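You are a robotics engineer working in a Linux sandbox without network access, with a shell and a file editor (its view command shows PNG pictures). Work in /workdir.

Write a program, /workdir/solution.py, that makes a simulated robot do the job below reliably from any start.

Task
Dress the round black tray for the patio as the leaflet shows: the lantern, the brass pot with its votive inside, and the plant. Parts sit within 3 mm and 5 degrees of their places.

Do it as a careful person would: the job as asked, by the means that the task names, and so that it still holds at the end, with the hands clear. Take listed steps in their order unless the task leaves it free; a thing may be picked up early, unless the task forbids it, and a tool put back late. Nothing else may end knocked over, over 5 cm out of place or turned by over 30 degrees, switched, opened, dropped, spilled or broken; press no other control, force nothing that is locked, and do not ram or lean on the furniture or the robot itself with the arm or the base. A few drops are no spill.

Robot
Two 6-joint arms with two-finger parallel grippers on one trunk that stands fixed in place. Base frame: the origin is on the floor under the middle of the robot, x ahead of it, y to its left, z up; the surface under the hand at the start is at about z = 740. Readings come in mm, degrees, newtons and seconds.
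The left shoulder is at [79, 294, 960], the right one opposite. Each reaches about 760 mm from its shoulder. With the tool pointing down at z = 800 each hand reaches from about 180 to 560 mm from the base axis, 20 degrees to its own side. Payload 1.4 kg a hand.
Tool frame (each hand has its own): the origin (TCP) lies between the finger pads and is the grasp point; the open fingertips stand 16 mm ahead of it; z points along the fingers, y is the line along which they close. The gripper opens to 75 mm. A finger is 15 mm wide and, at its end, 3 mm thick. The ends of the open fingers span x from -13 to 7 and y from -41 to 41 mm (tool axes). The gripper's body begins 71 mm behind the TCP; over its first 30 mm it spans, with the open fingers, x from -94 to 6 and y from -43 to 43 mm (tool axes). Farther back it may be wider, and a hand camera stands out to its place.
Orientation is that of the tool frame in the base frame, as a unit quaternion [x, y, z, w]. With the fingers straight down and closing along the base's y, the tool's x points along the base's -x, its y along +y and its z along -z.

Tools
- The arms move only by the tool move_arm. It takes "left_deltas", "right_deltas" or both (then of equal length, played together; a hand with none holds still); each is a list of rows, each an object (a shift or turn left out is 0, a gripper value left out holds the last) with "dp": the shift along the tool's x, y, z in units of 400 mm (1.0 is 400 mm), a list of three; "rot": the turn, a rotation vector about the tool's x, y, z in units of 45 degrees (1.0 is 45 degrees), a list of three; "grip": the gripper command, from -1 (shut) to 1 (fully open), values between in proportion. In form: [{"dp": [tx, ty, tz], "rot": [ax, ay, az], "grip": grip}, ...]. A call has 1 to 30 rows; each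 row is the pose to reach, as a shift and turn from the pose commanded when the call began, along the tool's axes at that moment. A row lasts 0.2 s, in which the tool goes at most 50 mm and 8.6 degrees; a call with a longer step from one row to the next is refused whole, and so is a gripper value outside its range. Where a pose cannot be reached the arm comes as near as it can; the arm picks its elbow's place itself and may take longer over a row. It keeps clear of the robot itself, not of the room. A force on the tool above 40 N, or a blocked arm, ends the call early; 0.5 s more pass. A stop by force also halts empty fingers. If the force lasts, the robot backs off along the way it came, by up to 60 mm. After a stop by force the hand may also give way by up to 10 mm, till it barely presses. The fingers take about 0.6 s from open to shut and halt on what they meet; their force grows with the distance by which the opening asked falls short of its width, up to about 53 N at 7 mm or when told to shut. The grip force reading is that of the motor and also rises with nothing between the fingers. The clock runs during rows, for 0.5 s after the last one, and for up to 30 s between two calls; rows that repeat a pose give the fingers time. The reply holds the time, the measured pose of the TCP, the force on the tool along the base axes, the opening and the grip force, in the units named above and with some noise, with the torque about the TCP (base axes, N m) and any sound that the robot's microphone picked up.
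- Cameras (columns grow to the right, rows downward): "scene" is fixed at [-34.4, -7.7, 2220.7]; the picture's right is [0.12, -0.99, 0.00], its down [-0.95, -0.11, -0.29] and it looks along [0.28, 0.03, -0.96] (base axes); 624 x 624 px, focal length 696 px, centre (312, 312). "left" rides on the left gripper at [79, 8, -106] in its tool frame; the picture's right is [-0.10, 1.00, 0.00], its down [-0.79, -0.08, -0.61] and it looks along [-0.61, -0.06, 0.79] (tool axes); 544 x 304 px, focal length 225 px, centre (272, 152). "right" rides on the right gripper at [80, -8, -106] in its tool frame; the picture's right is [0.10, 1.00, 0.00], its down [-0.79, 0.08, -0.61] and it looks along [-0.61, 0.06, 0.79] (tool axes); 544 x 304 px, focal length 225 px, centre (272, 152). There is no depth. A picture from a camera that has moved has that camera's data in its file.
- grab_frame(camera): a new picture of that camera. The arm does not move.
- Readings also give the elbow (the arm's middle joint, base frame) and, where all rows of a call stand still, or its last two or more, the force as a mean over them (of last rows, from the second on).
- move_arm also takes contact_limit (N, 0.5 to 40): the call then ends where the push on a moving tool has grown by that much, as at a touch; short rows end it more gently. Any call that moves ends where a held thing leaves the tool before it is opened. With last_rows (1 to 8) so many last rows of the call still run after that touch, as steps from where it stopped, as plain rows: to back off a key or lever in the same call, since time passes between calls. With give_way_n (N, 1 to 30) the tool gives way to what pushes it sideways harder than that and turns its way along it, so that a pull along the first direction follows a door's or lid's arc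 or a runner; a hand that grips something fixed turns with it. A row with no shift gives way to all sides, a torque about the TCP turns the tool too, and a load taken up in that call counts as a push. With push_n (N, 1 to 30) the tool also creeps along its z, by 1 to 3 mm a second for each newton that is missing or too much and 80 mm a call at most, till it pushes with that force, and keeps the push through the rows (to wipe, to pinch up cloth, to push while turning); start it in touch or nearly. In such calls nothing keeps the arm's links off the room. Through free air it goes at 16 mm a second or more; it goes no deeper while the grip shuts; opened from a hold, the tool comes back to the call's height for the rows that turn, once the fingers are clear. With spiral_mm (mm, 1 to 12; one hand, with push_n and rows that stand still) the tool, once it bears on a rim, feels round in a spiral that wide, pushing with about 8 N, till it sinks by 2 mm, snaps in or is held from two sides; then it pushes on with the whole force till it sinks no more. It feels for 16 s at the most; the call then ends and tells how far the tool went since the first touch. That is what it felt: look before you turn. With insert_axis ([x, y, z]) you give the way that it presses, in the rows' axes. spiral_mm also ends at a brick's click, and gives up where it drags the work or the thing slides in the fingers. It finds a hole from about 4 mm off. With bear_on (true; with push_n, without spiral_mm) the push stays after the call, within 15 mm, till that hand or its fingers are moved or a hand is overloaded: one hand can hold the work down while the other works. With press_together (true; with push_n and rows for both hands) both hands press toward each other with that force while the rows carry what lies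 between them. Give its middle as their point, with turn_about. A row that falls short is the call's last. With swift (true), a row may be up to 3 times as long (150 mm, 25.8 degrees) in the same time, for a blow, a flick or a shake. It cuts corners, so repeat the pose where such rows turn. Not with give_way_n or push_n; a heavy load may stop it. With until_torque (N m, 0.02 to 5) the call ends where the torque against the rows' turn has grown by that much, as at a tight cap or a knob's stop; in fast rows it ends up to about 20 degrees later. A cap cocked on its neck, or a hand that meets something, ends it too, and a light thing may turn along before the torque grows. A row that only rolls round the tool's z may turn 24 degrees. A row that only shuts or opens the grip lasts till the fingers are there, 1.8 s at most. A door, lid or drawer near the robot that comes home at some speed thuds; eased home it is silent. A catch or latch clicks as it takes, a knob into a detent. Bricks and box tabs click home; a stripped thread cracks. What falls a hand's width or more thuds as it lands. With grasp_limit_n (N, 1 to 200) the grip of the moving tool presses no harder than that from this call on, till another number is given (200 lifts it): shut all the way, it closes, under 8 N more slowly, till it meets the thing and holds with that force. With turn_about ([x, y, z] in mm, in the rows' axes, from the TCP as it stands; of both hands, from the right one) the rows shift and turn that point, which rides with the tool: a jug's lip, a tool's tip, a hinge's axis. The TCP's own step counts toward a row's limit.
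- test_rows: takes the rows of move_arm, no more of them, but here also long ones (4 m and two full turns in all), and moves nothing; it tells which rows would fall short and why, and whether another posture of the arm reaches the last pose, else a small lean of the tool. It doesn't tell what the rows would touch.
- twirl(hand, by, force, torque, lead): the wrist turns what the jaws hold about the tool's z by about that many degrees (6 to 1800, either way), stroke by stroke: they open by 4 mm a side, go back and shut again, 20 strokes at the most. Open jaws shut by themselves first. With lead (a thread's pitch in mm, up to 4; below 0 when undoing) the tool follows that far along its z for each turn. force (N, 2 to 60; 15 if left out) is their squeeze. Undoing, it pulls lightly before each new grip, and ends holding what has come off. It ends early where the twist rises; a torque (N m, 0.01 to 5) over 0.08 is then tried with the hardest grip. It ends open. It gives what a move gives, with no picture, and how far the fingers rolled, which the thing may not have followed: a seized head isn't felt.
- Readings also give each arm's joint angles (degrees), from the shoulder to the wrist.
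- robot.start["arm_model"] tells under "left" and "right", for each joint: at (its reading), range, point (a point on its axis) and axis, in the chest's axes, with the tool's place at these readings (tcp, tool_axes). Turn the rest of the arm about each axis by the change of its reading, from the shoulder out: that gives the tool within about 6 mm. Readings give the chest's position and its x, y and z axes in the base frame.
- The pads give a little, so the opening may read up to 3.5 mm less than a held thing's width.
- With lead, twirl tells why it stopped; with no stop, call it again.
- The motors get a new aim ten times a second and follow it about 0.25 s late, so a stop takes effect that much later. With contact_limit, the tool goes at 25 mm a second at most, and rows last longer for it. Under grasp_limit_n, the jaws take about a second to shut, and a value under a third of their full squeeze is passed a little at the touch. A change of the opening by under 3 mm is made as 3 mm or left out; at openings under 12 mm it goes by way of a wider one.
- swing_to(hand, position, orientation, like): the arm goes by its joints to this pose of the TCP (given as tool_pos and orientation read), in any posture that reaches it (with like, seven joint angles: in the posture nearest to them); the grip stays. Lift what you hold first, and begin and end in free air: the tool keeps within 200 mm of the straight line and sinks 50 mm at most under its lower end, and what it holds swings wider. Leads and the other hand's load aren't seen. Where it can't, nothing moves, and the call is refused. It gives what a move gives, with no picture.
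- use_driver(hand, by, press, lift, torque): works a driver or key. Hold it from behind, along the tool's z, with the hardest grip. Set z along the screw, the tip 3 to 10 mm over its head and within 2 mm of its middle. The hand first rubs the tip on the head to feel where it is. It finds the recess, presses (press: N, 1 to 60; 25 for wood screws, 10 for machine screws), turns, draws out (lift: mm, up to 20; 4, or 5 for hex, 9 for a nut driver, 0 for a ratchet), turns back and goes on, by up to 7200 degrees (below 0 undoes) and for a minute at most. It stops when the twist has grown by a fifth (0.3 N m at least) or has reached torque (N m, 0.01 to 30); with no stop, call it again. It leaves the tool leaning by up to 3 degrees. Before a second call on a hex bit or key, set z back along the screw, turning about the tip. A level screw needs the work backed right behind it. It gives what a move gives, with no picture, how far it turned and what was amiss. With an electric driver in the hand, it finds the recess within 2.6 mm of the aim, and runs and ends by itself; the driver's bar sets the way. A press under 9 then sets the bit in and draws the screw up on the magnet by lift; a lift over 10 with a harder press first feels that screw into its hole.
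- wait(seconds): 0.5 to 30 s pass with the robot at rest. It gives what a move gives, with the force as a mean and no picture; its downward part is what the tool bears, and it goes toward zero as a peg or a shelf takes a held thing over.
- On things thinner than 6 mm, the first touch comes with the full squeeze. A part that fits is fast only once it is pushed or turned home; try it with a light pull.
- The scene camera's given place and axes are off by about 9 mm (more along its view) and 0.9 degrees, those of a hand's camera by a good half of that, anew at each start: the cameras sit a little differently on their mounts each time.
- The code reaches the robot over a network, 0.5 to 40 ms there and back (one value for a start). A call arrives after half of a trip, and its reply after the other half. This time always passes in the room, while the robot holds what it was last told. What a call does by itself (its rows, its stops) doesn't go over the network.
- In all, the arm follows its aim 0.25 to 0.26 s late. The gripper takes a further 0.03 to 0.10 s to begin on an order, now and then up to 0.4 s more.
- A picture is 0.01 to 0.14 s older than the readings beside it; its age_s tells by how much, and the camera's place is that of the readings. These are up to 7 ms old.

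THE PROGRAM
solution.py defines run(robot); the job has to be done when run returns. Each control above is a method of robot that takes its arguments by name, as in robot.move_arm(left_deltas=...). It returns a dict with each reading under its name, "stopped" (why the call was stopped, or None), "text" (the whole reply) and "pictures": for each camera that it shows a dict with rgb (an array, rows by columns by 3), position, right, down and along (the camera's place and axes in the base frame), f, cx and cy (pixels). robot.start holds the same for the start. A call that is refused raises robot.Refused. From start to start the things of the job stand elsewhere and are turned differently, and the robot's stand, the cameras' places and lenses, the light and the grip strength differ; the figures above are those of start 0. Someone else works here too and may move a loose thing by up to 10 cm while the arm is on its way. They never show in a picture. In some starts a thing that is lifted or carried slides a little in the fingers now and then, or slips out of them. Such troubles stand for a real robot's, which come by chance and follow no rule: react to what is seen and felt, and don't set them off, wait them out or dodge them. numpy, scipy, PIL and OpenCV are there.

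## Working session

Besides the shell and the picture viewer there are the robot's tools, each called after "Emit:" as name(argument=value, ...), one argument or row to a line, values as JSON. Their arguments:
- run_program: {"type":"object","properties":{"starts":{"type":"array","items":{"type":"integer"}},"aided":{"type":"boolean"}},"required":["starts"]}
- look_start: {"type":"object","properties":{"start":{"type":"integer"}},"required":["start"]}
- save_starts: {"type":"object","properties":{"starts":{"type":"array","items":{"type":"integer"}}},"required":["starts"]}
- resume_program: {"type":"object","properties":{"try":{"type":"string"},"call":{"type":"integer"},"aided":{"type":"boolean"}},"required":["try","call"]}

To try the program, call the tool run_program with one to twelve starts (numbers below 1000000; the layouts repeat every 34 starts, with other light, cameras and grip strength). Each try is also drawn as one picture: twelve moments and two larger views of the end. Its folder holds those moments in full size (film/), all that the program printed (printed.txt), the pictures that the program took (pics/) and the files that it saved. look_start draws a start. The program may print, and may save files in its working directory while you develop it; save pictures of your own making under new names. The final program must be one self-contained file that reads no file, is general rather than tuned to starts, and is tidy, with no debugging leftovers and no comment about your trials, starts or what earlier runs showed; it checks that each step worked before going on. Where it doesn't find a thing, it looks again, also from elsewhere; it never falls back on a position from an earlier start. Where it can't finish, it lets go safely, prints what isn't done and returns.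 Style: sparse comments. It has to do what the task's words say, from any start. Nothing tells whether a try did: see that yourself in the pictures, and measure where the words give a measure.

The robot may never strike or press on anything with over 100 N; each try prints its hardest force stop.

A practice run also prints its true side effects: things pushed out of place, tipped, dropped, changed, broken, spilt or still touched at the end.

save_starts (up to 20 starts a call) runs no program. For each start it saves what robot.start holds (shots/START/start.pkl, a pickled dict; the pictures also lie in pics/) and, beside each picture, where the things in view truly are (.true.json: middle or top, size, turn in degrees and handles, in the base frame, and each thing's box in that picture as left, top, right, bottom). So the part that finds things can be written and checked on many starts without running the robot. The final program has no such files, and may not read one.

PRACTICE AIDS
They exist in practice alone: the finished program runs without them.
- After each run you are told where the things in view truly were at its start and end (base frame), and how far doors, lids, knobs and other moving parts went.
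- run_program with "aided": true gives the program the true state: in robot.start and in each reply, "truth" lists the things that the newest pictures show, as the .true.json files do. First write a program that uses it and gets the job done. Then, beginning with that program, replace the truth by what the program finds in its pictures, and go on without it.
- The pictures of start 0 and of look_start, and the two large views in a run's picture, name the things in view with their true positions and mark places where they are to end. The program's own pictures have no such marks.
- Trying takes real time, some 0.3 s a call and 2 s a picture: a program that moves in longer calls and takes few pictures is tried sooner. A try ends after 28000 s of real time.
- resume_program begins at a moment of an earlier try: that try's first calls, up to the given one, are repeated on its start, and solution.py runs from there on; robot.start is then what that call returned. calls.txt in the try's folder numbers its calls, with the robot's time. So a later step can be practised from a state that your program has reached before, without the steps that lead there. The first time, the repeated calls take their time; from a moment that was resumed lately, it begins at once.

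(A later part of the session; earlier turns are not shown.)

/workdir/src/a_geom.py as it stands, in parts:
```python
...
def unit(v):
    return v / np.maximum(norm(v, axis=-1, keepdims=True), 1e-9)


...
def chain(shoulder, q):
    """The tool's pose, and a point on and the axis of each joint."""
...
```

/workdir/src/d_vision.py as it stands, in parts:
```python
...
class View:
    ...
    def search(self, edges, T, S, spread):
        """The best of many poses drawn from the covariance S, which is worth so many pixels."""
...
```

View /workdir/tmp/m.png

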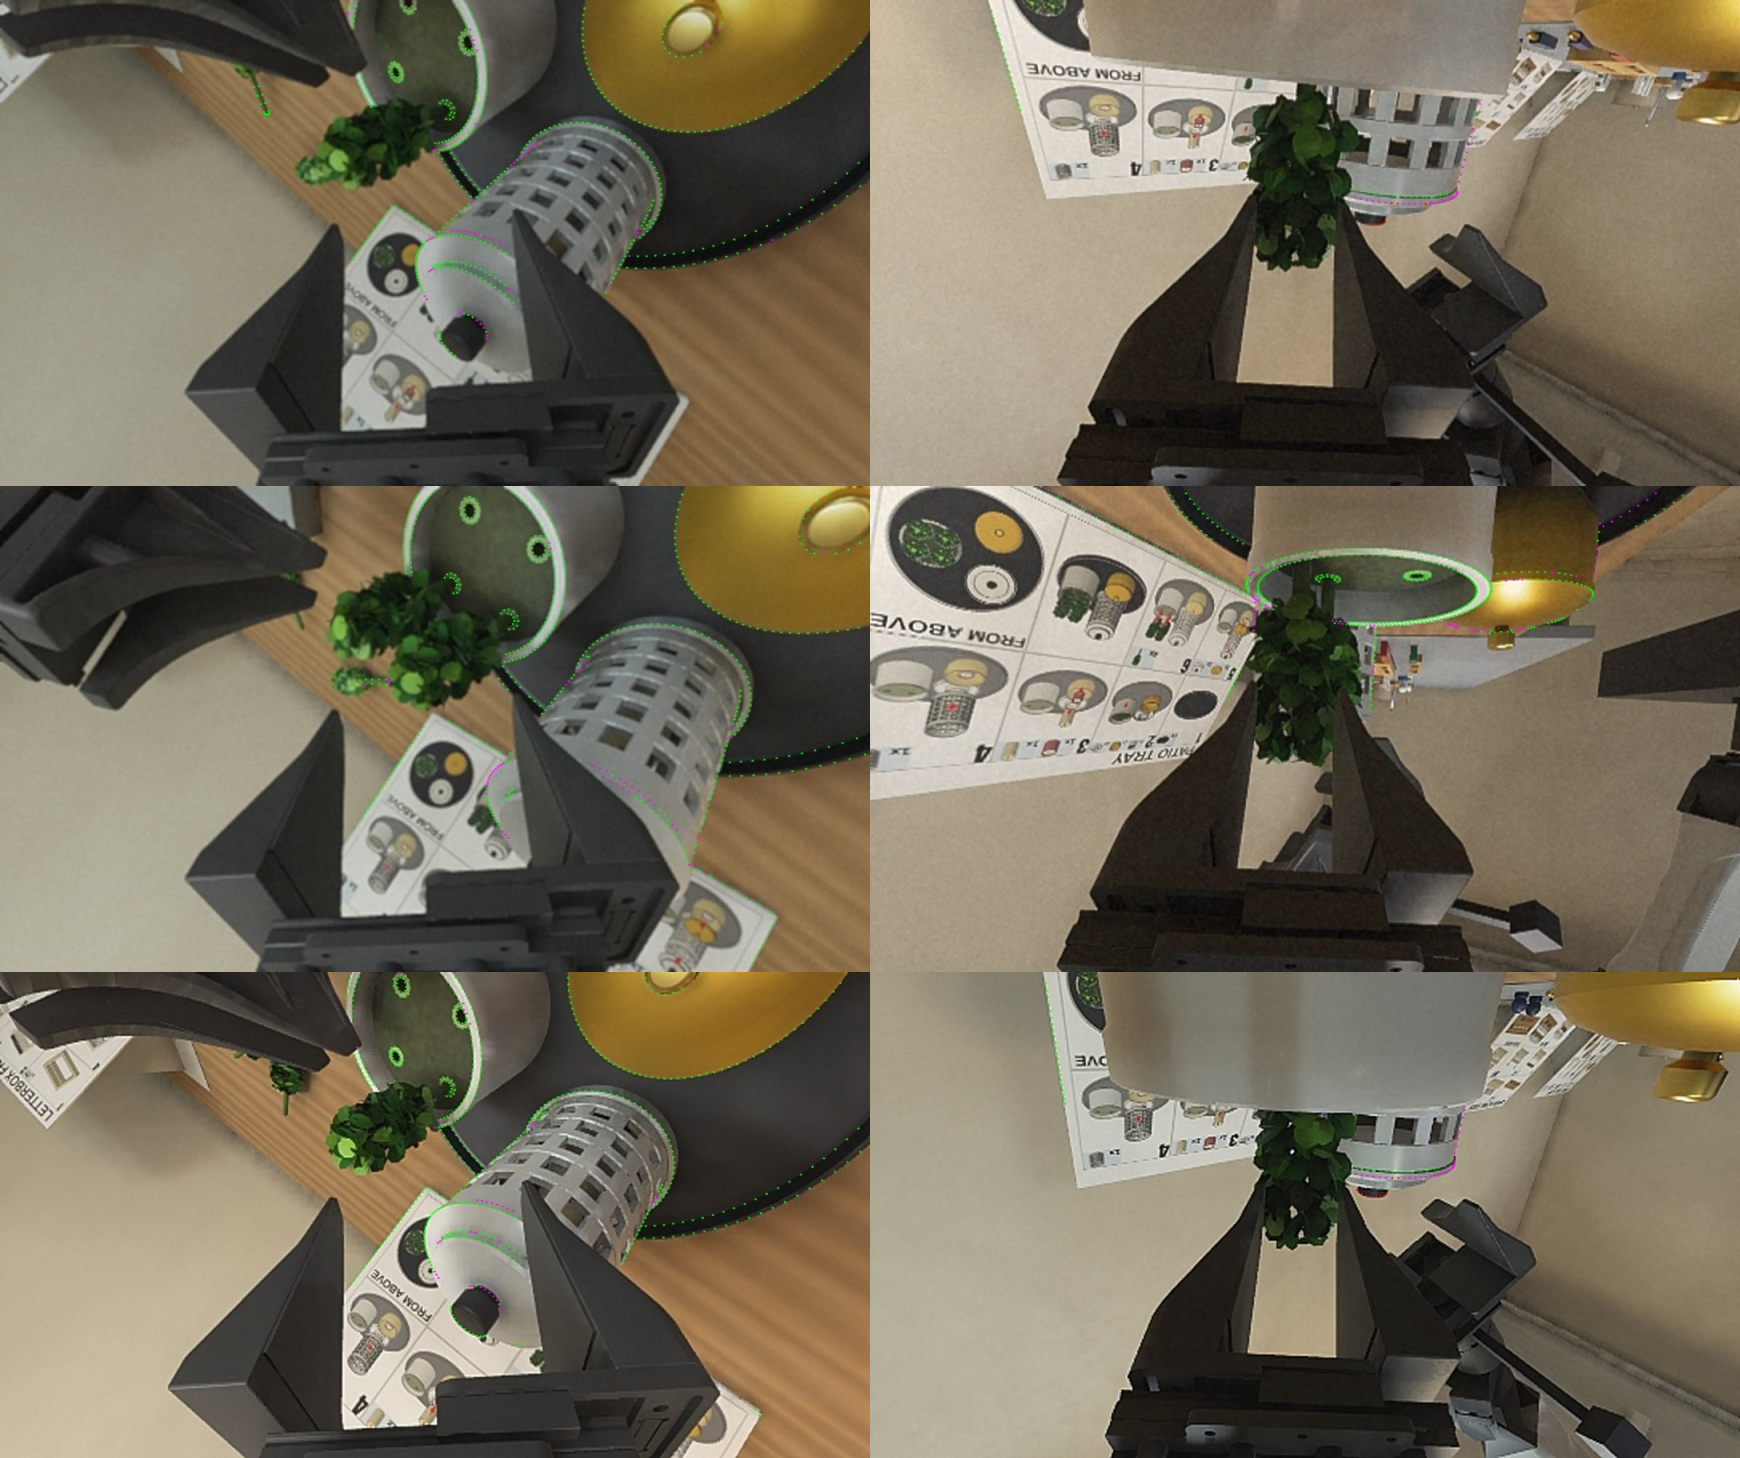

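```bash
cd /workdir; cat > t97.py <<'E'
import sys,glob,re,numpy as np
sys.path.insert(0,'dev');import prog as P
np.set_printoptions(precision=1,suppress=True);R=[]
for d in sorted(sum((glob.glob(f'runs/{a}*') for a in sys.argv[1:]),[])):
    L=open(d+'/log.txt').read().split('\n');n=0
    for i,l in enumerate(L):
        if 'release' in l:
            n+=1;j=next(k for k in range(i,len(L)) if 'sprig true' in L[k]);x=L[j]
            p=re.search(r'planter true \[(.*?)\].*?err \[(.*?)\]',x);s=re.search(r'sprig true \[(.*?)\] t(\d+).*?err \[(.*?)\] t([\d.]+)',x)
            v=lambda t:np.array(list(map(float,t.split())))
            e=(v(s[1])-v(p[1]))[:2];e-=24.5*np.sign(e)
            q=v(re.search(r'q \[(.*?)\]',[y for y in L[i:j] if 'play r' in y][-1])[1])*P.RAD;T=P.chain(np.array([60.,-300,960]),q)[0]
            a=P.unit(T[:2,2]);nd=[v(re.findall(r'\[(.*?)\]',y)[1]) for y in L[i:j] if 'nudge' in y]
            seen=re.findall(r'plar:(\d+/\d+)',[y for y in L[i:j] if 'look' in y and 'right' in y][-1])
            R.append((np.arccos(-T[2,2])/P.RAD,d[14:],n,np.degrees(np.arctan2(a[1],a[0])),max(k[0] for k in nd),nd[-1][1],s[2],e@a,e@[-a[1],a[0]],seen))
for r in sorted(R): print('slant %.0f %s#%d head %.0f d %.1f side %.1f -> t%s ahead %.1f side %.1f %s'%r)
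E
python t97.py 031
```

```text
slant 46 216#1 head 52 d -1.7 side 1.3 -> t1 ahead 0.7 side -0.1 ['255/91']
slant 46 216#3 head 8 d -1.9 side 0.7 -> t0 ahead 0.6 side 0.4 ['233/83']
slant 46 206#3 head 21 d -1.4 side -0.2 -> t2 ahead -0.1 side -1.6 ['237/84']
slant 47 237#3 head 13 d 0.8 side 0.6 -> t2 ahead -0.1 side 1.6 ['234/87']
slant 47 212#2 head 81 d -0.5 side -0.5 -> t0 ahead -0.6 side 0.4 ['227/90']
slant 47 207#3 head 11 d -0.1 side 0.8 -> t0 ahead 0.4 side -0.6 ['225/85']
slant 47 206#4 head 43 d -2.2 side 0.0 -> t0 ahead 0.7 side 0.0 ['179/79']
slant 48 209#3 head 12 d -0.8 side 0.8 -> t0 ahead 0.6 side 0.4 ['224/92']
slant 48 212#4 head 40 d -1.6 side -0.4 -> t1 ahead 0.7 side 0.1 ['168/79']
slant 48 207#1 head 53 d -0.6 side 0.5 -> t0 ahead 0.7 side -0.1 ['266/89']
slant 48 207#4 head 51 d -0.9 side -0.5 -> t1 ahead -0.1 side -0.7 ['194/48']
slant 48 227#2 head 66 d -0.5 side -1.3 -> t2 ahead 1.1 side -1.2 ['254/96']
slant 49 207#2 head 71 d -1.0 side -2.0 -> t2 ahead 0.0 side -1.6 ['255/93']
slant 50 218#3 head 13 d -1.7 side 0.4 -> t0 ahead 0.6 side 0.4 ['221/95']
slant 50 206#2 head 73 d -1.2 side -1.2 -> t3 ahead -2.0 side -2.2 ['250/92']
slant 50 218#2 head 68 d -0.0 side -0.7 -> t1 ahead 1.0 side -1.2 ['250/95']
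slant 51 210#3 head 23 d -1.5 side 0.6 -> t0 ahead 0.7 side 0.3 ['238/79']
slant 51 212#3 head 20 d -1.1 side 0.4 -> t1 ahead 1.6 side -0.0 ['239/89']
slant 51 218#4 head 41 d -1.6 side 0.7 -> t0 ahead 0.7 side 0.1 ['188/77']
slant 51 210#4 head 40 d -1.6 side -0.2 -> t0 ahead 0.7 side 0.1 ['193/78']
slant 52 218#1 head 41 d -1.5 side -0.9 -> t1 ahead 0.7 side 0.1 ['270/85']
slant 52 227#4 head 37 d -1.4 side -0.0 -> t0 ahead 1.3 side 0.9 ['192/79']
slant 52 216#4 head 50 d -1.7 side 1.0 -> t1 ahead 0.1 side 0.7 ['199/71']
slant 52 227#1 head 28 d -1.2 side 0.5 -> t0 ahead 0.2 side -0.7 ['262/88']
slant 53 210#1 head 50 d 0.3 side 0.2 -> t3 ahead -2.8 side 0.9 ['226/89']
slant 55 209#4 head 41 d -1.9 side -0.2 -> t1 ahead -0.7 side -0.1 ['188/78']
slant 56 210#2 head 68 d -0.9 side -0.7 -> t2 ahead 1.0 side -1.2 ['264/80']
slant 57 216#2 head 72 d -1.3 side 3.0 -> t3 ahead -0.3 side 2.5 ['282/81']
slant 57 209#2 head 71 d -1.1 side 1.6 -> t4 ahead -3.2 side 1.5 ['274/91']
slant 57 237#1 head 32 d -0.9 side 0.7 -> t0 ahead -0.2 side 0.7 ['231/83']
slant 58 208#3 head 20 d -1.5 side 0.8 -> t1 ahead 0.6 side 0.3 ['243/89']
slant 59 227#3 head 18 d 0.8 side 1.1 -> t0 ahead 1.0 side 1.3 ['257/88']
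slant 60 208#4 head 39 d -1.3 side -0.6 -> t1 ahead 0.7 side 0.1 ['137/95']
slant 61 237#4 head 51 d -1.3 side 0.5 -> t0 ahead 0.1 side 0.7 ['163/96']
slant 65 208#1 head 30 d -2.8 side -0.2 -> t3 ahead -2.1 side -0.5 ['185/94']
slant 67 206#1 head 11 d -1.2 side -1.5 -> t1 ahead 0.2 side -1.6 ['48/92']
slant 76 208#2 head 80 d -1.7 side 1.0 -> t2 ahead 0.2 side 1.6 []
slant 77 212#1 head 40 d -2.0 side -0.1 -> t0 ahead 0.7 side 0.1 []
slant 78 209#1 head 41 d -1.8 side -0.6 -> t4 ahead -3.5 side -0.2 []
slant 80 237#2 head 71 d -1.0 side 0.1 -> t1 ahead -0.0 side 1.6 []
```

```bash
cd /workdir; cat > t98.py <<'E'
import sys,glob,re,numpy as np
for d in sorted(sum((glob.glob(f'runs/{a}*') for a in sys.argv[1:]),[])):
    L=open(d+'/log.txt').read().split('\n');o=d[5:];last=None;on=False;tray=None
    for l in L:
        t=re.search(r'tray true \[(.*?)\]',l)
        if t:
            t=np.array(list(map(int,t[1].split())))[:2]
            if tray is not None and (t!=tray).any(): o+=f' TRAY{t-tray}'
            tray=t
        if 'placed planter' in l: on=True;o+=f' placed{last}'
        if 'release' in l: o+=' R'
        p=re.search(r'planter true \[(.*?)\] t\d+ y(-?\d+)',l)
        if p:
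            c=tuple(int(v) for v in np.array(list(map(int,p[1].split())))[:2]-tray)+(int(p[2]),)
            if on and c!=last: o+=f' {l.split()[0]}{c}'
            last=c
    print(o.replace(', ',','))
E
python t98.py 031 028
```

```text
028_start149 placed(9,-84,-89) R R R R
028_start152 placed(9,-85,-90) R R R R
028_start155 placed(6,-85,-91) R R R R
028_start161 placed(9,-86,-90) R R R R
028_start163 placed(7,-85,-90) R R R R [561](8,-85,-90)
028_start165 placed(7,-85,-90) R R R R
028_start166 placed(7,-84,90) R R R R
028_start168 placed(8,-86,-90) [349](9,-87,-90) R R R R
028_start197 placed(7,-86,-90) R R R R
028_start200 placed(6,-85,90) R R R R
031_start206 placed(9,-85,-90) R R R R
031_start207 placed(8,-85,90) R R R R
031_start208 placed(6,-86,-90) R R R R
031_start209 placed(9,-86,-90) R R R R
031_start210 placed(10,-85,0) R R R R
031_start212 placed(7,-85,-90) [375](6,-85,-90) R R R R
031_start216 placed(7,-85,-90) R R R R
031_start218 placed(8,-86,-90) [383](9,-87,-90) R R R [560](9,-86,-90) R
031_start227 placed(8,-85,-91) R R [497](8,-86,-91) R R
031_start237 placed(9,-85,-90) R R R R
```

```bash
cd /workdir; cat > t99.py <<'E'
import sys,glob,re,numpy as np
np.set_printoptions(precision=2,suppress=True,linewidth=170)
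PL={'planter':(7.7,-84.7),'pot':(-76.7,35.8),'lantern base':(69.9,48.3)};R={k:[] for k in PL}
v=lambda t:np.array(list(map(float,t.split())))
for d in sorted(sum((glob.glob(f'runs/{a}*') for a in sys.argv[1:]),[])):
    L=open(d+'/log.txt').read().split('\n');o=d[5:]
    for n in PL:
        I=[i for i,l in enumerate(L) if f'placed {n} [' in l]
        if not I: continue
        i=I[-1];over=[l for l in L[:i] if f'over {n} [' in l];est=v(re.search(r'over .*?\[(.*?)\]',over[-1])[1])[:2];held=v(re.search(r'over .*?\[(.*?)\]',over[-2])[1])[:2]
        x=[l for l in L[:i] if f' {n} true' in l and 'tray true' in l][-1]
        t=v(re.search(f' {n} true \\[(.*?)\\]',x)[1])[:2]-v(re.search(r'tray true \[(.*?)\]',x)[1])[:2]-PL[n]
        R[n].append(np.r_[held,est,t]);o+=f' | {np.round(held,1)} {np.round(est,1)} {np.round(t,1)}'
    if '031' in d or '028' in d: print(o)
for n,r in R.items():
    r=np.array(r);print(n,len(r),'mean',r.mean(0),'sd',r.std(0),'est-true',(r[:,2:4]-r[:,4:]).mean(0),(r[:,2:4]-r[:,4:]).std(0),'max',np.hypot(r[:,4],r[:,5]).max())
E
python t99.py 026 027 028 031
```

```text
028_start149 | [0.6 0.1] [0.2 0. ] [1.3 0.7] | [ 0.6 -0. ] [0.  0.7] [-1.3  0.2] | [-0.3  0.4] [-0.6  0.6] [-1.9  1.7]
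028_start152 | [0.2 0.2] [ 0.5 -0. ] [ 1.3 -0.3] | [0.4 0.6] [ 0.1 -0.1] [-0.3  0.2] | [ 0.4 -0.4] [ 0.7 -0.6] [ 1.1 -0.3]
028_start155 | [-0.4  0. ] [-0.9 -0.1] [-1.7 -0.3] | [ 0.9 -0.4] [-0.2  0.1] [-0.3  1.2] | [-0.1 -0. ] [-0.5 -0.3] [ 0.1 -1.3]
028_start161 | [-0.2 -0.8] [-0.7 -1.2] [ 1.3 -1.3] | [-0.1 -0.3] [-0.  -0.8] [ 1.7 -1.8] | [-0.6  0. ] [-0.3 -0. ] [0.1 0.7]
028_start163 | [0.4 0.7] [-0.1  0.7] [-0.7 -0.3] | [0.1 0.1] [ 0.1 -0.4] [ 0.7 -0.8] | [ 0. -0.] [-0.2 -0.5] [ 0.1 -2.3]
028_start165 | [-1.1  0.5] [-1.2  0.7] [-0.7 -0.3] | [-0.8  0.6] [-0.7  1.3] [-0.3  2.2] | [-0.6 -0.2] [-1.3 -0.1] [-0.9 -0.3]
028_start166 | [-0.2 -0.4] [-0.4  0.5] [-0.7  0.7] | [ 0.1 -0.5] [-0.9  0.2] [-0.3  0.2] | [-0.9  0.1] [-1.   0.2] [-0.9  0.7]
028_start168 | [ 0.2 -0.6] [-0.1 -1.1] [ 0.3 -1.3] | [-0.2  0.5] [-1.   0.2] [-2.3 -1.8] | [ 0.3 -0.6] [ 1.  -0.3] [ 0.1 -0.3]
028_start197 | [0.  0.2] [-0.4  0.1] [-0.7 -1.3] | [-0.5 -0.3] [-0.3 -0.6] [ 0.7 -0.8] | [-0.  -0.1] [-0.2  0.3] [ 0.1 -0.3]
028_start200 | [-0.6  0.1] [-1.3  0.3] [-1.7 -0.3] | [-0.   0.7] [-0.4  1.4] [-0.3  1.2] | [ 0.2 -0.5] [-0.4 -0.9] [-0.9 -0.3]
031_start206 | [ 0.4 -0.4] [ 0.5 -0.7] [ 1.3 -0.3] | [-0.1 -0.2] [-0.2 -0.1] [0.7 0.2] | [ 0.7 -0.3] [ 0.6 -0.1] [1.1 0.7]
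031_start207 | [ 0.4 -0.3] [-0.4 -0.5] [ 0.3 -0.3] | [-0.8  0.4] [-1.3  0.5] [-1.3  1.2] | [ 0.3 -0.1] [ 0.4 -0.5] [ 0.1 -0.3]
031_start208 | [-0.6 -0.5] [-1.2 -0.4] [-1.7 -1.3] | [-0.3 -0.9] [-0.4 -0.8] [-1.3 -0.8] | [-0.1 -0.6] [ 0.2 -0.6] [ 0.1 -0.3]
031_start209 | [0.3 0.2] [ 0.6 -0.8] [ 1.3 -1.3] | [0.4 0. ] [-0.1  0.1] [-1.3 -0.8] | [-0.6  0. ] [-1.1  0.1] [-1.9 -0.3]
031_start210 | [0.8 0.2] [ 1.  -0.2] [ 2.3 -0.3] | [-0.1 -0.2] [-0.6 -0.7] [ 0.7 -0.8] | [-0.4 -0.3] [ 0.1 -0.2] [ 0.1 -0.3]
031_start212 | [-0.4 -0.4] [-1.1 -0.3] [-0.7 -0.3] | [ 0.5 -0.2] [0.1 0.3] [0.7 1.2] | [ 0.5 -0.6] [ 0.4 -0.9] [ 1.1 -1.3]
031_start216 | [-0.4  0.4] [-0.2  0. ] [-0.7 -0.3] | [0.3 0.1] [-0.5  0.3] [-1.3  0.2] | [ 0.4 -0.6] [ 0.3 -1. ] [ 0.1 -1.3]
031_start218 | [-0.1 -0.1] [-0.6 -0.3] [ 0.3 -1.3] | [0.6 0.6] [0.1 0.2] [-0.3 -0.8] | [0.1 0.2] [0.1 0.9] [0.1 1.7]
031_start227 | [ 1.  -0.2] [ 0.5 -0.4] [ 0.3 -0.3] | [0.1 0.4] [-0.1  0.4] [-0.3  1.2] | [-0.1  0. ] [-0.1  0.5] [0.1 0.7]
031_start237 | [1.2 0.3] [0.1 0.1] [ 1.3 -0.3] | [0.6 0.6] [-0.2  0.9] [-1.3  0.2] | [-0.7  0.1] [-0.8 -0.3] [-1.9 -0.3]
planter 40 mean [ 0.05  0.01 -0.28 -0.11 -0.   -0.35] sd [0.55 0.47 0.68 0.53 1.05 0.71] est-true [-0.28  0.24] [0.77 0.47] max 2.404163056034262
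pot 40 mean [ 0.09  0.11 -0.3   0.16 -0.35  0.15] sd [0.44 0.47 0.4  0.59 0.97 1.07] est-true [0.05 0.01] [0.81 0.84] max 3.623534186398684
lantern base 40 mean [-0.15 -0.1  -0.15 -0.03 -0.18  0.18] sd [0.4  0.35 0.55 0.52 0.77 0.89] est-true [ 0.03 -0.21] [0.53 0.67] max 2.5495097567963985
```

```bash
cd /workdir; cat > t100.py <<'E'
import sys,glob,re,numpy as np
np.set_printoptions(precision=2,suppress=True,linewidth=170)
v=lambda t:np.array(list(map(float,t.split())))
PL={'lantern lid':(69.9,48.3),'pot lid':(-76.7,35.8)};R={k:[] for k in PL}
for d in sorted(sum((glob.glob(f'runs/{a}*') for a in sys.argv[1:]),[])):
    L=open(d+'/log.txt').read().split('\n');x=[l for l in L if 'tray true' in l and 'lantern lid true' in l]
    if not x: continue
    x=x[-1];g=lambda n:[v(t)[:2] for t in re.search(f' {n} true \\[(.*?)\\].*?err \\[(.*?)\\]',x).groups()]
    T=g('tray')
    for n in PL:
        a=g(n);t=a[0]-T[0]-PL[n];R[n].append(np.r_[t,t+a[1]-T[1]])
for n,r in R.items():
    r=np.array(r);e=r[:,2:]-r[:,:2];print(n,len(r),'true mean',r[:,:2].mean(0),'sd',r[:,:2].std(0),'est sd',r[:,2:].std(0),'est-true',e.mean(0),e.std(0),'true r',np.sort(np.hypot(r[:,0],r[:,1]))[-6:])
E
python t100.py 026 027 028 031; grep -h "review" runs/031*/log.txt | cut -c1-230
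```

```text
lantern lid 38 true mean [-0.66  0.52] sd [0.74 0.85] est sd [0.62 0.65] est-true [ 0.63 -0.29] [0.61 0.61] true r [2.02 2.02 2.55 2.55 2.55 2.85]
pot lid 38 true mean [-0.35 -0.06] sd [1.   0.88] est sd [0.8  0.61] est-true [0.18 0.07] [0.53 0.64] true r [1.77 1.88 2.22 2.44 2.82 2.92]
[615] review [('planter', 1.1, 0), ('pot', 0.4, 0), ('lantern base', 1.4, 0), ('votive', 0.7, 0), ('candle', 0.6, 0), ('sleeve', 0.5, 0), ('pot lid', 1.0, 0), ('lantern lid', 0.8, 0), ('sprig', 0.3, 0), ('sprig', 0.2, 0), ('sprig'
[834] review [('planter', 1.2, 0), ('lantern base', 0.6, 0), ('candle', 0.4, 0), ('sleeve', 1.2, 0), ('pot', 0.6, 0), ('votive', 1.1, 0), ('pot lid', 0.6, 0), ('lantern lid', 0.8, 0), ('sprig', 0.2, 0), ('sprig', 0.3, 0), ('sprig'
[637] review [('planter', 1.5, 0), ('pot', 0.4, 0), ('lantern base', 0.4, 0), ('votive', 1.1, 0), ('candle', 0.4, 0), ('sleeve', 1.2, 0), ('pot lid', 0.6, 0), ('lantern lid', 0.8, 0), ('sprig', 0.4, 0), ('sprig', 0.2, 0), ('sprig'
[731] review [('planter', 1.3, 0), ('pot', 0.5, 0), ('lantern base', 0.9, 0), ('votive', 1.7, 0), ('candle', 0.7, 0), ('sleeve', 1.2, 0), ('pot lid', 1.1, 0), ('lantern lid', 0.4, 0), ('sprig', 0.2, 0), ('sprig', 0.0, 0), ('sprig'
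[606] review [('planter', 1.4, 0), ('pot', 1.2, 0), ('lantern base', 0.7, 0), ('votive', 1.5, 0), ('candle', 0.1, 0), ('sleeve', 0.6, 0), ('pot lid', 0.7, 0), ('lantern lid', 0.6, 0), ('sprig', 0.3, 0), ('sprig', 0.2, 0), ('sprig'
[658] review [('planter', 1.5, 0), ('pot', 0.1, 0), ('lantern base', 1.2, 0), ('votive', 0.6, 0), ('candle', 0.5, 0), ('sleeve', 0.7, 0), ('pot lid', 1.2, 0), ('lantern lid', 0.3, 0), ('sprig', 0.5, 0), ('sprig', 0.1, 0), ('sprig'
[761] review [('planter', 0.3, 0), ('pot', 1.5, 0), ('lantern base', 1.5, 0), ('votive', 1.0, 0), ('candle', 2.5, 0), ('sleeve', 0.5, 0), ('pot lid', 2.1, 0), ('lantern lid', 0.6, 0), ('sprig', 0.4, 0), ('sprig', 0.2, 0), ('sprig'
[655] review [('planter', 1.8, 0), ('pot', 0.7, 0), ('lantern base', 0.9, 0), ('votive', 0.2, 0), ('candle', 0.5, 0), ('sleeve', 1.5, 0), ('pot lid', 0.8, 0), ('lantern lid', 0.4, 0), ('sprig', 0.1, 0), ('sprig', 0.2, 0), ('sprig'
[683] review [('planter', 1.2, 0), ('pot', 1.3, 0), ('lantern base', 0.5, 0), ('votive', 1.7, 0), ('candle', 1.9, 0), ('sleeve', 0.6, 0), ('pot lid', 0.7, 0), ('lantern lid', 0.6, 0), ('sprig', 0.4, 0), ('sprig', 0.4, 0), ('sprig'
[625] review [('planter', 0.7, 0), ('pot', 1.0, 0), ('lantern base', 0.6, 0), ('votive', 0.3, 0), ('candle', 0.6, 0), ('sleeve', 1.0, 0), ('pot lid', 0.3, 0), ('lantern lid', 0.2, 0), ('sprig', 0.5, 0), ('sprig', 0.2, 0), ('sprig'
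```

```bash
cd /workdir; cat lg.sh; grep -v "^    " runs/031_start207/log.txt | grep -n "placed\|UNSTACK\|TROUBLE\|CUT\|pot true" | cut -d: -f2- | cut -c1-210 | awk -F'[][]' '$2>60 && $2<420' | uniq -f3 | head -70
```

```text
#!/bin/bash
# lg.sh run [pattern] [width] [from] [to]
grep -v "^    \[" $(ls -d runs/$1* | head -1)/log.txt | awk -F'[][]' -v a=${4:-0} -v b=${5:-99999} '($2+0>=a && $2+0<=b) || $0 !~ /^\[/' | grep -E "${2:-gripped|placed|TROUBLE|moved|CUT|Error|END|no way|rearr}" | cut -c1-${3:-190}
[85] placed planter [('planter', np.float64(0.6))]
[87]      | pot true [ 326 -154  771] t0 y-113 err [12.7 -3.1 -0.5] t0.0
[89]      | pot true [ 326 -154  771] t0 y-113 err [12.8 -3.1 -0.4] t0.0
[93]      | pot true [ 326 -154  771] t0 y-113 err [12.8 -3.1 -0.3] t0.0
[96]      | pot true [ 328 -154  772] t2 y-110 err [13.3 -2.7  0.5] t2.1
[98]      | pot true [ 328 -154  798] t2 y-110 err [13.7 -2.6 -0.7] t2.3
[101]      | tray true [431 102 750] t0 y-91 err [13.1 -3.  -0.2] t0.1 | pot true [356 135 807] t0 y-90 err [13.1 -2.6 -0.6] t0.3
[103]      | tray true [431 102 750] t0 y-91 err [13.1 -3.  -0.3] t0.1 | pot true [354 135 789] t0 y-90 err [13.2 -2.5 -0.9] t0.4
[105]      | tray true [431 102 750] t0 y-91 err [13.1 -3.  -0.3] t0.1 | pot true [354 138 782] t0 y-90 err [13.3 -3.4 -0.7] t0.1
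[107]      | tray true [431 102 750] t0 y-91 err [13.1 -3.  -0.3] t0.1 | pot true [354 139 776] t0 y-90 err [13.7 -3.4 -0.3] t0.1
[110]      | tray true [431 102 750] t0 y-91 err [13.1 -3.  -0.3] t0.1 | pot true [354 138 776] t0 y-90 err [13.7 -2.4 -0.6] t0.1
[112]      | tray true [431 102 750] t0 y-91 err [13.1 -3.  -0.3] t0.1 | pot true [354 138 776] t0 y-90 err [13.5 -2.2 -0.6] t0.1
[112] placed pot [('pot', np.float64(1.0))]
[140] placed lantern base [('lantern base', np.float64(0.6))]
[177]      | pot true [354 138 776] t0 y-90 err [13.2 -2.2 -0.8] t0.1 | votive true [355 141 842] t0 y-13 err [12.2 -2.3 -0. ] t0.9
[179]      | pot true [354 138 776] t0 y-90 err [13.3 -2.2 -0.7] t0.0 | votive true [354 138 794] t1 y-13 err [11.9 -2.2 -0.3] t0.7
[181]      | pot true [354 138 776] t0 y-90 err [13.3 -2.3 -0.6] t0.1 | votive true [354 139 784] t0 y-14 err [12.1 -2.5 -1. ] t1.1
[183]      | pot true [354 138 776] t0 y-90 err [13.4 -2.3 -0.6] t0.1 | votive true [356 137 786] t1 y-14 err [12.3 -2.5 -1. ] t0.5
[185]      | pot true [354 138 776] t0 y-90 err [14.4 -2.9 -0.5] t0.1 | votive true [355 138 772] t1 y-14 err [12.5 -3.  -0.2] t0.2
[188]      | pot true [354 138 776] t0 y-90 err [14.3 -2.8 -0.5] t0.1 | votive true [355 138 772] t0 y-13 err [12.5 -2.6  0.5] t0.1
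[190]      | pot true [354 138 776] t0 y-90 err [13.9 -2.6 -0.5] t0.1 | votive true [355 138 772] t0 y-13 err [12.8 -3.   0.4] t0.1
[190] placed votive [('pot', np.float64(0.5)), ('votive', np.float64(0.6))]
[218] placed candle [('lantern base', np.float64(0.5)), ('candle', np.float64(0.6))]
[260] placed sleeve [('lantern base', np.float64(0.5)), ('candle', np.float64(0.4)), ('sleeve', np.float64(0.8))]
[278]      | pot true [354 138 776] t0 y-90 err [13.6 -2.5 -0.4] t0.1 | pot lid true [355 138 858] t2 y-33 err [12.5 -4.5  0.8] t0.3
[280]      | pot true [354 138 776] t0 y-90 err [13.6 -2.4 -0.4] t0.1 | pot lid true [353 137 840] t3 y-32 err [12.6 -5.   0.7] t0.5
[282]      | pot true [354 138 776] t0 y-90 err [13.6 -2.4 -0.4] t0.1 | pot lid true [354 140 835] t3 y-32 err [13.3 -5.   0.1] t0.2
[284]      | pot true [354 138 776] t0 y-90 err [13.6 -2.4 -0.4] t0.1 | pot lid true [355 140 825] t3 y-32 err [12.2 -4.  -0.1] t0.3
[286]      | pot true [356 142 776] t0 y-91 err [11.6 -6.4 -0.4] t0.1 | pot lid true [357 143 824] t1 y-32 err [12.4 -3.9 -0.1] t1.1
[289]      | pot true [356 142 776] t0 y-91 err [13.  -2.7 -0.4] t0.1 | pot lid true [356 141 862] t2 y-32 err [12.5 -4.7  0.6] t0.2
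[291]      | pot true [356 142 776] t0 y-91 err [13.1 -2.4 -0.4] t0.0 | pot lid true [356 141 862] t2 y-32 err [13.2 -2.4  1.6] t1.8
[294]      | pot true [356 142 776] t0 y-91 err [13.2 -2.3 -0.4] t0.1 | pot lid true [356 143 844] t1 y-32 err [13.  -2.2  1.6] t0.6
[296]      | pot true [356 142 776] t0 y-91 err [13.2 -2.3 -0.4] t0.1 | pot lid true [354 143 835] t0 y-32 err [13.8 -2.6  1.3] t0.3
[298]      | pot true [356 142 776] t0 y-91 err [13.2 -2.3 -0.4] t0.1 | pot lid true [357 142 834] t0 y-32 err [13.5 -2.4  0.8] t0.2
[300]      | pot true [356 142 776] t0 y-91 err [13.2 -2.2 -0.3] t0.1 | pot lid true [357 142 834] t0 y-32 err [13.2 -2.1  1.5] t0.1
[302]      | pot true [356 142 776] t0 y-91 err [13.2 -2.2 -0.3] t0.1 | pot lid true [357 141 833] t0 y-32 err [12.8 -2.   1.5] t0.0
[304]      | pot true [356 142 776] t0 y-91 err [12.6 -2.2 -0.3] t0.1 | pot lid true [356 141 822] t0 y-32 err [13.4 -1.9  1.6] t0.1
[306]      | pot true [356 142 776] t0 y-91 err [12.6 -2.  -0.3] t0.1 | pot lid true [356 141 822] t0 y-32 err [13.4 -1.7  1.5] t0.1
[309]      | pot true [356 142 776] t0 y-91 err [12.7 -2.  -0.3] t0.1 | pot lid true [356 142 822] t0 y-32 err [14.  -2.5  0.8] t0.2
[311]      | pot true [356 142 776] t0 y-91 err [12.6 -2.1 -0.3] t0.1 | pot lid true [356 142 822] t0 y-32 err [13.7 -2.8  1.1] t0.1
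[311] placed pot lid [('pot', np.float64(4.4)), ('votive', np.float64(4.2)), ('pot lid', np.float64(4.2))]
[311] UNSTACK pot
[354]      | pot true [356 142 776] t0 y-91 err [13.3 -2.6 -0.3] t0.1
[356]      | pot true [356 142 776] t0 y-91 err [13.4 -2.5 -0.3] t0.1
[358]      | pot true [356 142 776] t0 y-91 err [13.4 -2.6 -0.3] t0.1
[360]      | pot true [356 142 776] t0 y-91 err [13.4 -2.5 -0.3] t0.1
[363]      | pot true [359 140 777] t1 y-95 err [14.3 -2.4 -0.2] t1.3
[365]      | pot true [359 140 801] t2 y-95 err [13.8 -2.5 -1.2] t1.5
[367]      | tray true [431 102 750] t0 y-91 err [13.2 -2.3 -0.5] t0.1 | pot true [353 140 809] t0 y-100 err [13.6 -3.3 -0.6] t0.1
[369]      | tray true [431 102 750] t0 y-91 err [13.2 -2.3 -0.5] t0.1 | pot true [354 138 793] t0 y-99 err [13.9 -2.6 -0.7] t0.1
[371]      | tray true [431 102 750] t0 y-91 err [13.2 -2.3 -0.5] t0.1 | pot true [353 139 783] t0 y-99 err [13.7 -2.8 -0.7] t0.2
[373]      | tray true [431 102 750] t0 y-91 err [13.2 -2.3 -0.5] t0.1 | pot true [352 139 776] t0 y-99 err [14.5 -2.6 -0.4] t0.1
[376]      | tray true [431 102 750] t0 y-91 err [13.2 -2.3 -0.5] t0.1 | pot true [353 139 782] t0 y-99 err [14.2 -3.3 -0.6] t0.3
[378]      | tray true [431 102 750] t0 y-91 err [13.2 -2.3 -0.5] t0.1 | pot true [354 138 776] t0 y-99 err [14.5 -3.2 -0.4] t0.1
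[381]      | tray true [431 102 750] t0 y-91 err [13.2 -2.3 -0.5] t0.1 | pot true [354 138 783] t0 y-99 err [13.6 -2.6 -0.8] t0.2
[383]      | tray true [431 102 750] t0 y-91 err [13.2 -2.3 -0.5] t0.1 | pot true [353 139 776] t0 y-99 err [13.9 -3.  -0.3] t0.2
[386]      | tray true [431 102 750] t0 y-91 err [13.2 -2.3 -0.5] t0.1 | pot true [353 139 776] t0 y-99 err [13.5 -3.  -0.5] t0.0
[388]      | tray true [431 102 750] t0 y-91 err [13.2 -2.3 -0.5] t0.1 | pot true [353 139 776] t0 y-99 err [13.2 -2.8 -0.4] t0.0
[388] TROUBLE Trouble('the pot is not in its place')
[390]      | pot true [353 139 776] t0 y-99 err [13.1 -2.7 -0.5] t0.0
[392]      | pot true [353 139 776] t0 y-99 err [13.2 -2.7 -0.5] t0.0
[399]      | pot true [356 139 777] t1 y-96 err [13.2 -2.7 -0.4] t1.4
[401]      | pot true [354 140 801] t1 y-96 err [13.4 -2.8 -1. ] t1.4
[403]      | tray true [431 102 750] t0 y-91 err [13.2 -2.3 -0.5] t0.1 | pot true [353 140 808] t0 y-88 err [13.8 -3.  -0.8] t0.4
[405]      | tray true [431 102 750] t0 y-91 err [13.2 -2.3 -0.5] t0.1 | pot true [354 139 792] t0 y-88 err [13.3 -2.6 -0.1] t0.1
[407]      | tray true [431 102 750] t0 y-91 err [13.2 -2.3 -0.5] t0.1 | pot true [354 138 782] t0 y-88 err [13.5 -2.4 -0.3] t0.1
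[409]      | tray true [431 102 750] t0 y-91 err [13.2 -2.3 -0.5] t0.1 | pot true [353 139 776] t0 y-88 err [13.7 -3.1 -0.4] t0.0
[412]      | tray true [431 102 750] t0 y-91 err [13.2 -2.3 -0.5] t0.1 | pot true [353 139 776] t0 y-88 err [13.6 -3.  -0.7] t0.0
[414]      | tray true [431 102 750] t0 y-91 err [13.2 -2.3 -0.5] t0.1 | pot true [353 139 776] t0 y-88 err [13.2 -3.  -0.6] t0.0
[414] placed pot [('pot', np.float64(1.4))]
```

```bash
cd /workdir; cat > t101.py <<'E'
import sys,glob,re,numpy as np,collections
v=lambda t:np.array(list(map(float,t.split())))
HOST={'votive':'pot','candle':'lantern base','sleeve':'lantern base','pot lid':'pot','lantern lid':'sleeve'};R=collections.defaultdict(list)
for d in sorted(sum((glob.glob(f'runs/{a}*') for a in sys.argv[1:]),[])):
    L=open(d+'/log.txt').read().split('\n')
    for n,h in HOST.items():
        X=[(i,l) for i,l in enumerate(L) if f' {n} true' in l and f' {h} true' in l and 'tray true' not in l and l.index(f' {h} true')<l.index(f' {n} true')]
        e=[i for i,l in enumerate(L) if f'placed {n} [' in l]
        if not e: continue
        X=[x for x in X if x[0]<e[0]]
        if not X: continue
        g=lambda l,n:re.search(f'\\| {n} true \\[(.*?)\\] t(\\d+).*?err \\[(.*?)\\] t([\\d.]+)',l).groups()
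        try:
            H=np.array([v(g(l,h)[0])[:2] for i,l in X]);mv=np.linalg.norm(H-H[0],axis=1).max()
            k=min(2,len(X)-1);a,b=g(X[k][1],n),g(X[k][1],h)
            R[n].append((d[5:8]+':'+d[14:],mv,len(X),int(a[1]),np.linalg.norm((v(a[2])-v(b[2]))[:2])))
        except AttributeError: pass
for n,r in R.items():
    print(n,len(r),'looks',np.bincount([x[2] for x in r])[5:],'tilt',np.bincount([x[3] for x in r]),'rel err',np.percentile([x[4] for x in r],[50,80,95]).round(1),'moved',[(x[0],round(float(x[1]),1)) for x in r if x[1]>1.2])
E
python t101.py 026 027 028 031; grep -h "TROUBLE\|UNSTACK" runs/02[678]*/log.txt runs/031*/log.txt | cut -d' ' -f2- | sort | uniq -c | sort -rn | cut -c1-120
```

```text
votive 40 looks [ 0 11 10  8  1  0  0  1  1  3  2  0  1  0  0  1  0  0  0  0  0  0  1] tilt [16 16  8] rel err [1.4 1.8 2.4] moved [('026:122', 1.4), ('027:136', 2.2), ('031:227', 1.4)]
candle 40 looks [ 0  0 15 11  5  5  0  0  1  0  1  1  0  1] tilt [ 6 25  8  1] rel err [0.8 1.1 1.4] moved [('027:129', 1.4)]
sleeve 40 looks [ 0 11 10  2  2  0  0  4  2  1  1  2  1  1  0  1  0  0  1  0  0  0  0  0
  1] tilt [33  6  1] rel err [0.6 0.9 1.4] moved []
pot lid 40 looks [ 0  1 17  8  2  2  0  1  2  1  1  2  1  0  0  0  0  0  0  0  1  0  0  0
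  0  0  0  1] tilt [19 10  0 10  0  1] rel err [0.8 1.6 2.2] moved [('028:155', 1.4), ('031:207', 4.5), ('031:208', 1.4), ('031:216', 1.4)]
lantern lid 40 looks [ 0 22  9  7  2] tilt [30 10] rel err [0.7 1.1 1.2] moved []
     12 TROUBLE Trouble('the right camera finds no place to look from')
     12 TROUBLE Trouble('no sprig is within reach')
      9 TROUBLE Trouble('the planter is not in its place')
      7 TROUBLE Trouble('the sprig is not where it was')
      6 TROUBLE Trouble('the lantern base is not in its place')
      5 TROUBLE Trouble('the right arm was stopped')
      5 TROUBLE Trouble('the pot is not in its place')
      4 TROUBLE Trouble('the votive is not where it was')
      4 TROUBLE Trouble('the planter is not where it was')
      3 TROUBLE Trouble('the votive lies on its side')
      2 TROUBLE, the last Trouble('the right camera finds no place to look from') Error Traceback (most recent call last
      2 TROUBLE in recovery the right arm cannot reach that far
      2 TROUBLE Trouble('the sprig is not in the fingers')
      2 TROUBLE Trouble('the right arm cannot reach that far')
      2 TROUBLE Trouble('the pot lid cannot be brought to its place')
      2 TROUBLE Trouble('the left arm was stopped')
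      2 TROUBLE Trouble('the lantern lid is not where it was')
      2 TROUBLE Trouble('the lantern base is not where it was')
      1 UNSTACK pot
      1 TROUBLE, the last Trouble('no sprig is within reach') Error Traceback (most recent call last):
      1 TROUBLE Trouble('the sprig cannot be made out')
      1 TROUBLE Trouble('the pot lid is not where it was')
      1 TROUBLE Trouble('the pot lid does not go into its place')
      1 TROUBLE Trouble('the pot is not where it was')
      1 TROUBLE Trouble('the pot does not go into its place')
      1 TROUBLE Trouble('the fingers are not around the sprig')
```

```bash
cd /workdir; grep -h "choose pot lid\|lifted pot lid\|TROUBLE\|placed pot lid" runs/031_start237/log.txt | cut -c1-150; echo;  ./lg.sh 031_start209 "choose pot lid|lifted pot lid|TROUBLE|placed|CUT|votive true" 170 120 400 | uniq -f1; echo; ./lg.sh 031_start212 "choose|rearr|TROUBLE|placed|lifted" 150 556 640
```

```text
[244] choose pot lid right 0.32 pitch 16.0
[244] choose pot lid right 0.32 pitch 16.0
[255] lifted pot lid 16.8 [ 1.69 -0.57  0.16 -0.27 -2.7  -0.47]
[255] TROUBLE Trouble('the pot lid cannot be brought to its place')
[264] choose pot lid right 1.12 pitch 16.0
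[264] choose pot lid right 1.14 pitch 24.0
[275] lifted pot lid 16.8 [-1.91 -0.18  0.21 -0.61 -3.09 -0.17]
[313] placed pot lid [('pot', np.float64(0.7)), ('votive', np.float64(0.3)), ('pot lid', np.float64(0.2))]

[137] placed pot [('pot', np.float64(0.2))]
[149] CUT left stopped in row 10 (left hand): the held thing left the tool; the commanded pose is now the measured one []
[149] TROUBLE Trouble('the left arm was stopped')
[198] placed lantern base [('lantern base', np.float64(1.1))]
[200]      | votive true [565 300 762] t0 y104 err [15.6 -2.1 -0.6] t0.2
[202]      | votive true [565 300 762] t0 y104 err [15.7 -2.1 -0.5] t0.2
[204]      | votive true [565 300 762] t0 y104 err [15.7 -2.  -0.5] t0.2
[206] TROUBLE Trouble('the votive is not where it was')
[210]      | votive true [565 300 762] t0 y104 err [15.7 -2.  -0.5] t0.2
[216] TROUBLE Trouble('the votive is not where it was')
[220]      | votive true [565 300 762] t0 y104 err [15.7 -2.  -0.5] t0.2
[222]      | votive true [565 300 762] t0 y104 err [15.7 -2.  -0.4] t0.3
[226] TROUBLE Trouble('the votive is not where it was')
[230]      | votive true [565 300 762] t0 y104 err [15.7 -2.  -0.4] t0.3
[240]      | votive true [565 300 762] t0 y104 err [14.  -2.4 -0.6] t1.3
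[242]      | votive true [564 300 786] t0 y104 err [15.7 -2.4 -0.7] t0.7
[245]      | pot true [355 126 776] t0 y156 err [15.4 -1.2 -0.2] t0.1 | votive true [358 126 842] t1 y74 err [13.9 -0.5 -0.3] t1.2
[247]      | pot true [355 126 776] t0 y156 err [15.4 -1.2 -0.3] t0.1 | votive true [357 125 795] t1 y74 err [13.8 -0.1 -0.7] t0.9
[249]      | pot true [355 126 776] t0 y156 err [15.4 -1.2 -0.3] t0.1 | votive true [356 124 786] t2 y74 err [13.6 -0.2 -0.9] t0.4
[251]      | pot true [355 126 776] t0 y156 err [15.4 -1.3 -0.3] t0.1 | votive true [356 125 786] t3 y74 err [14.2 -0.  -0.6] t0.1
[253]      | pot true [356 126 776] t0 y156 err [14.7 -2.  -0.3] t0.1 | votive true [356 127 773] t2 y74 err [14.4 -0.7 -0.8] t0.6
[256]      | pot true [356 126 776] t0 y156 err [14.7 -1.3 -0.4] t0.1 | votive true [359 126 844] t3 y74 err [14.1 -0.8  0. ] t0.8
[259]      | pot true [356 126 776] t0 y156 err [14.6 -0.9 -0.3] t0.1 | votive true [357 125 844] t3 y74 err [15.5 -1.3 -0.9] t2.5
[263]      | pot true [356 126 776] t0 y156 err [14.7 -1.1 -0.4] t0.1 | votive true [357 128 796] t1 y74 err [14.  -2.3 -1.8] t0.7
[265]      | pot true [356 126 776] t0 y156 err [14.7 -1.2 -0.4] t0.1 | votive true [355 128 785] t1 y74 err [14.  -2.5 -1.6] t0.8
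[267]      | pot true [356 126 776] t0 y156 err [14.7 -1.2 -0.4] t0.1 | votive true [356 127 787] t2 y74 err [15.2 -3.  -2.2] t0.2
[269]      | pot true [356 126 776] t0 y156 err [14.7 -1.7 -0.4] t0.1 | votive true [355 127 773] t2 y74 err [15.4 -2.7 -2.3] t0.3
[272]      | pot true [356 126 776] t0 y156 err [14.7 -1.5 -0.4] t0.1 | votive true [356 127 772] t0 y74 err [14.6 -1.   0.9] t0.2
[274]      | pot true [356 126 776] t0 y156 err [14.6 -1.2 -0.4] t0.1 | votive true [356 127 772] t0 y74 err [14.8 -1.3  0.7] t0.2
[274] placed votive [('pot', np.float64(0.2)), ('votive', np.float64(0.7))]
[302] placed candle [('lantern base', np.float64(1.1)), ('candle', np.float64(1.0))]
[330] placed sleeve [('lantern base', np.float64(1.1)), ('candle', np.float64(1.1)), ('sleeve', np.float64(1.0))]
[334] choose pot lid right 0.11 pitch 16.0
[345] lifted pot lid 17.1 [-0.15 -0.3  -0.55 -0.01 -2.02 -0.07]
[345] TROUBLE Trouble('the pot lid cannot be brought to its place')
[353] choose pot lid left 1.2 pitch 32.0
[353] choose pot lid right 0.8 pitch 24.0
[364] lifted pot lid 16.8 [-0.4   0.08 -0.69 -0.61 -2.56 -0.31]
[400] placed pot lid [('pot', np.float64(0.8)), ('votive', np.float64(1.6)), ('pot lid', np.float64(1.0))]

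[568] placed sprig
[568] choose sprig None inf pitch None
[573] choose sprig None inf pitch None
[573] TROUBLE Trouble('no sprig is within reach')
[573] choose sprig None inf pitch None
[577] choose sprig None inf pitch None
[577] TROUBLE Trouble('no sprig is within reach')
[577] choose sprig None inf pitch None
[581] rearrange 8.11 7 False
[593] lifted sprig 5.6 [ 0.11 -0.26 -0.62 -0.18  0.38  0.04]
[602] choose sprig right 6.58 pitch 48.0
[606] choose sprig right 6.04 pitch 48.0
[618] lifted sprig 36.4 [ 2.3   0.05 -1.02  0.36  0.74  0.19]
```

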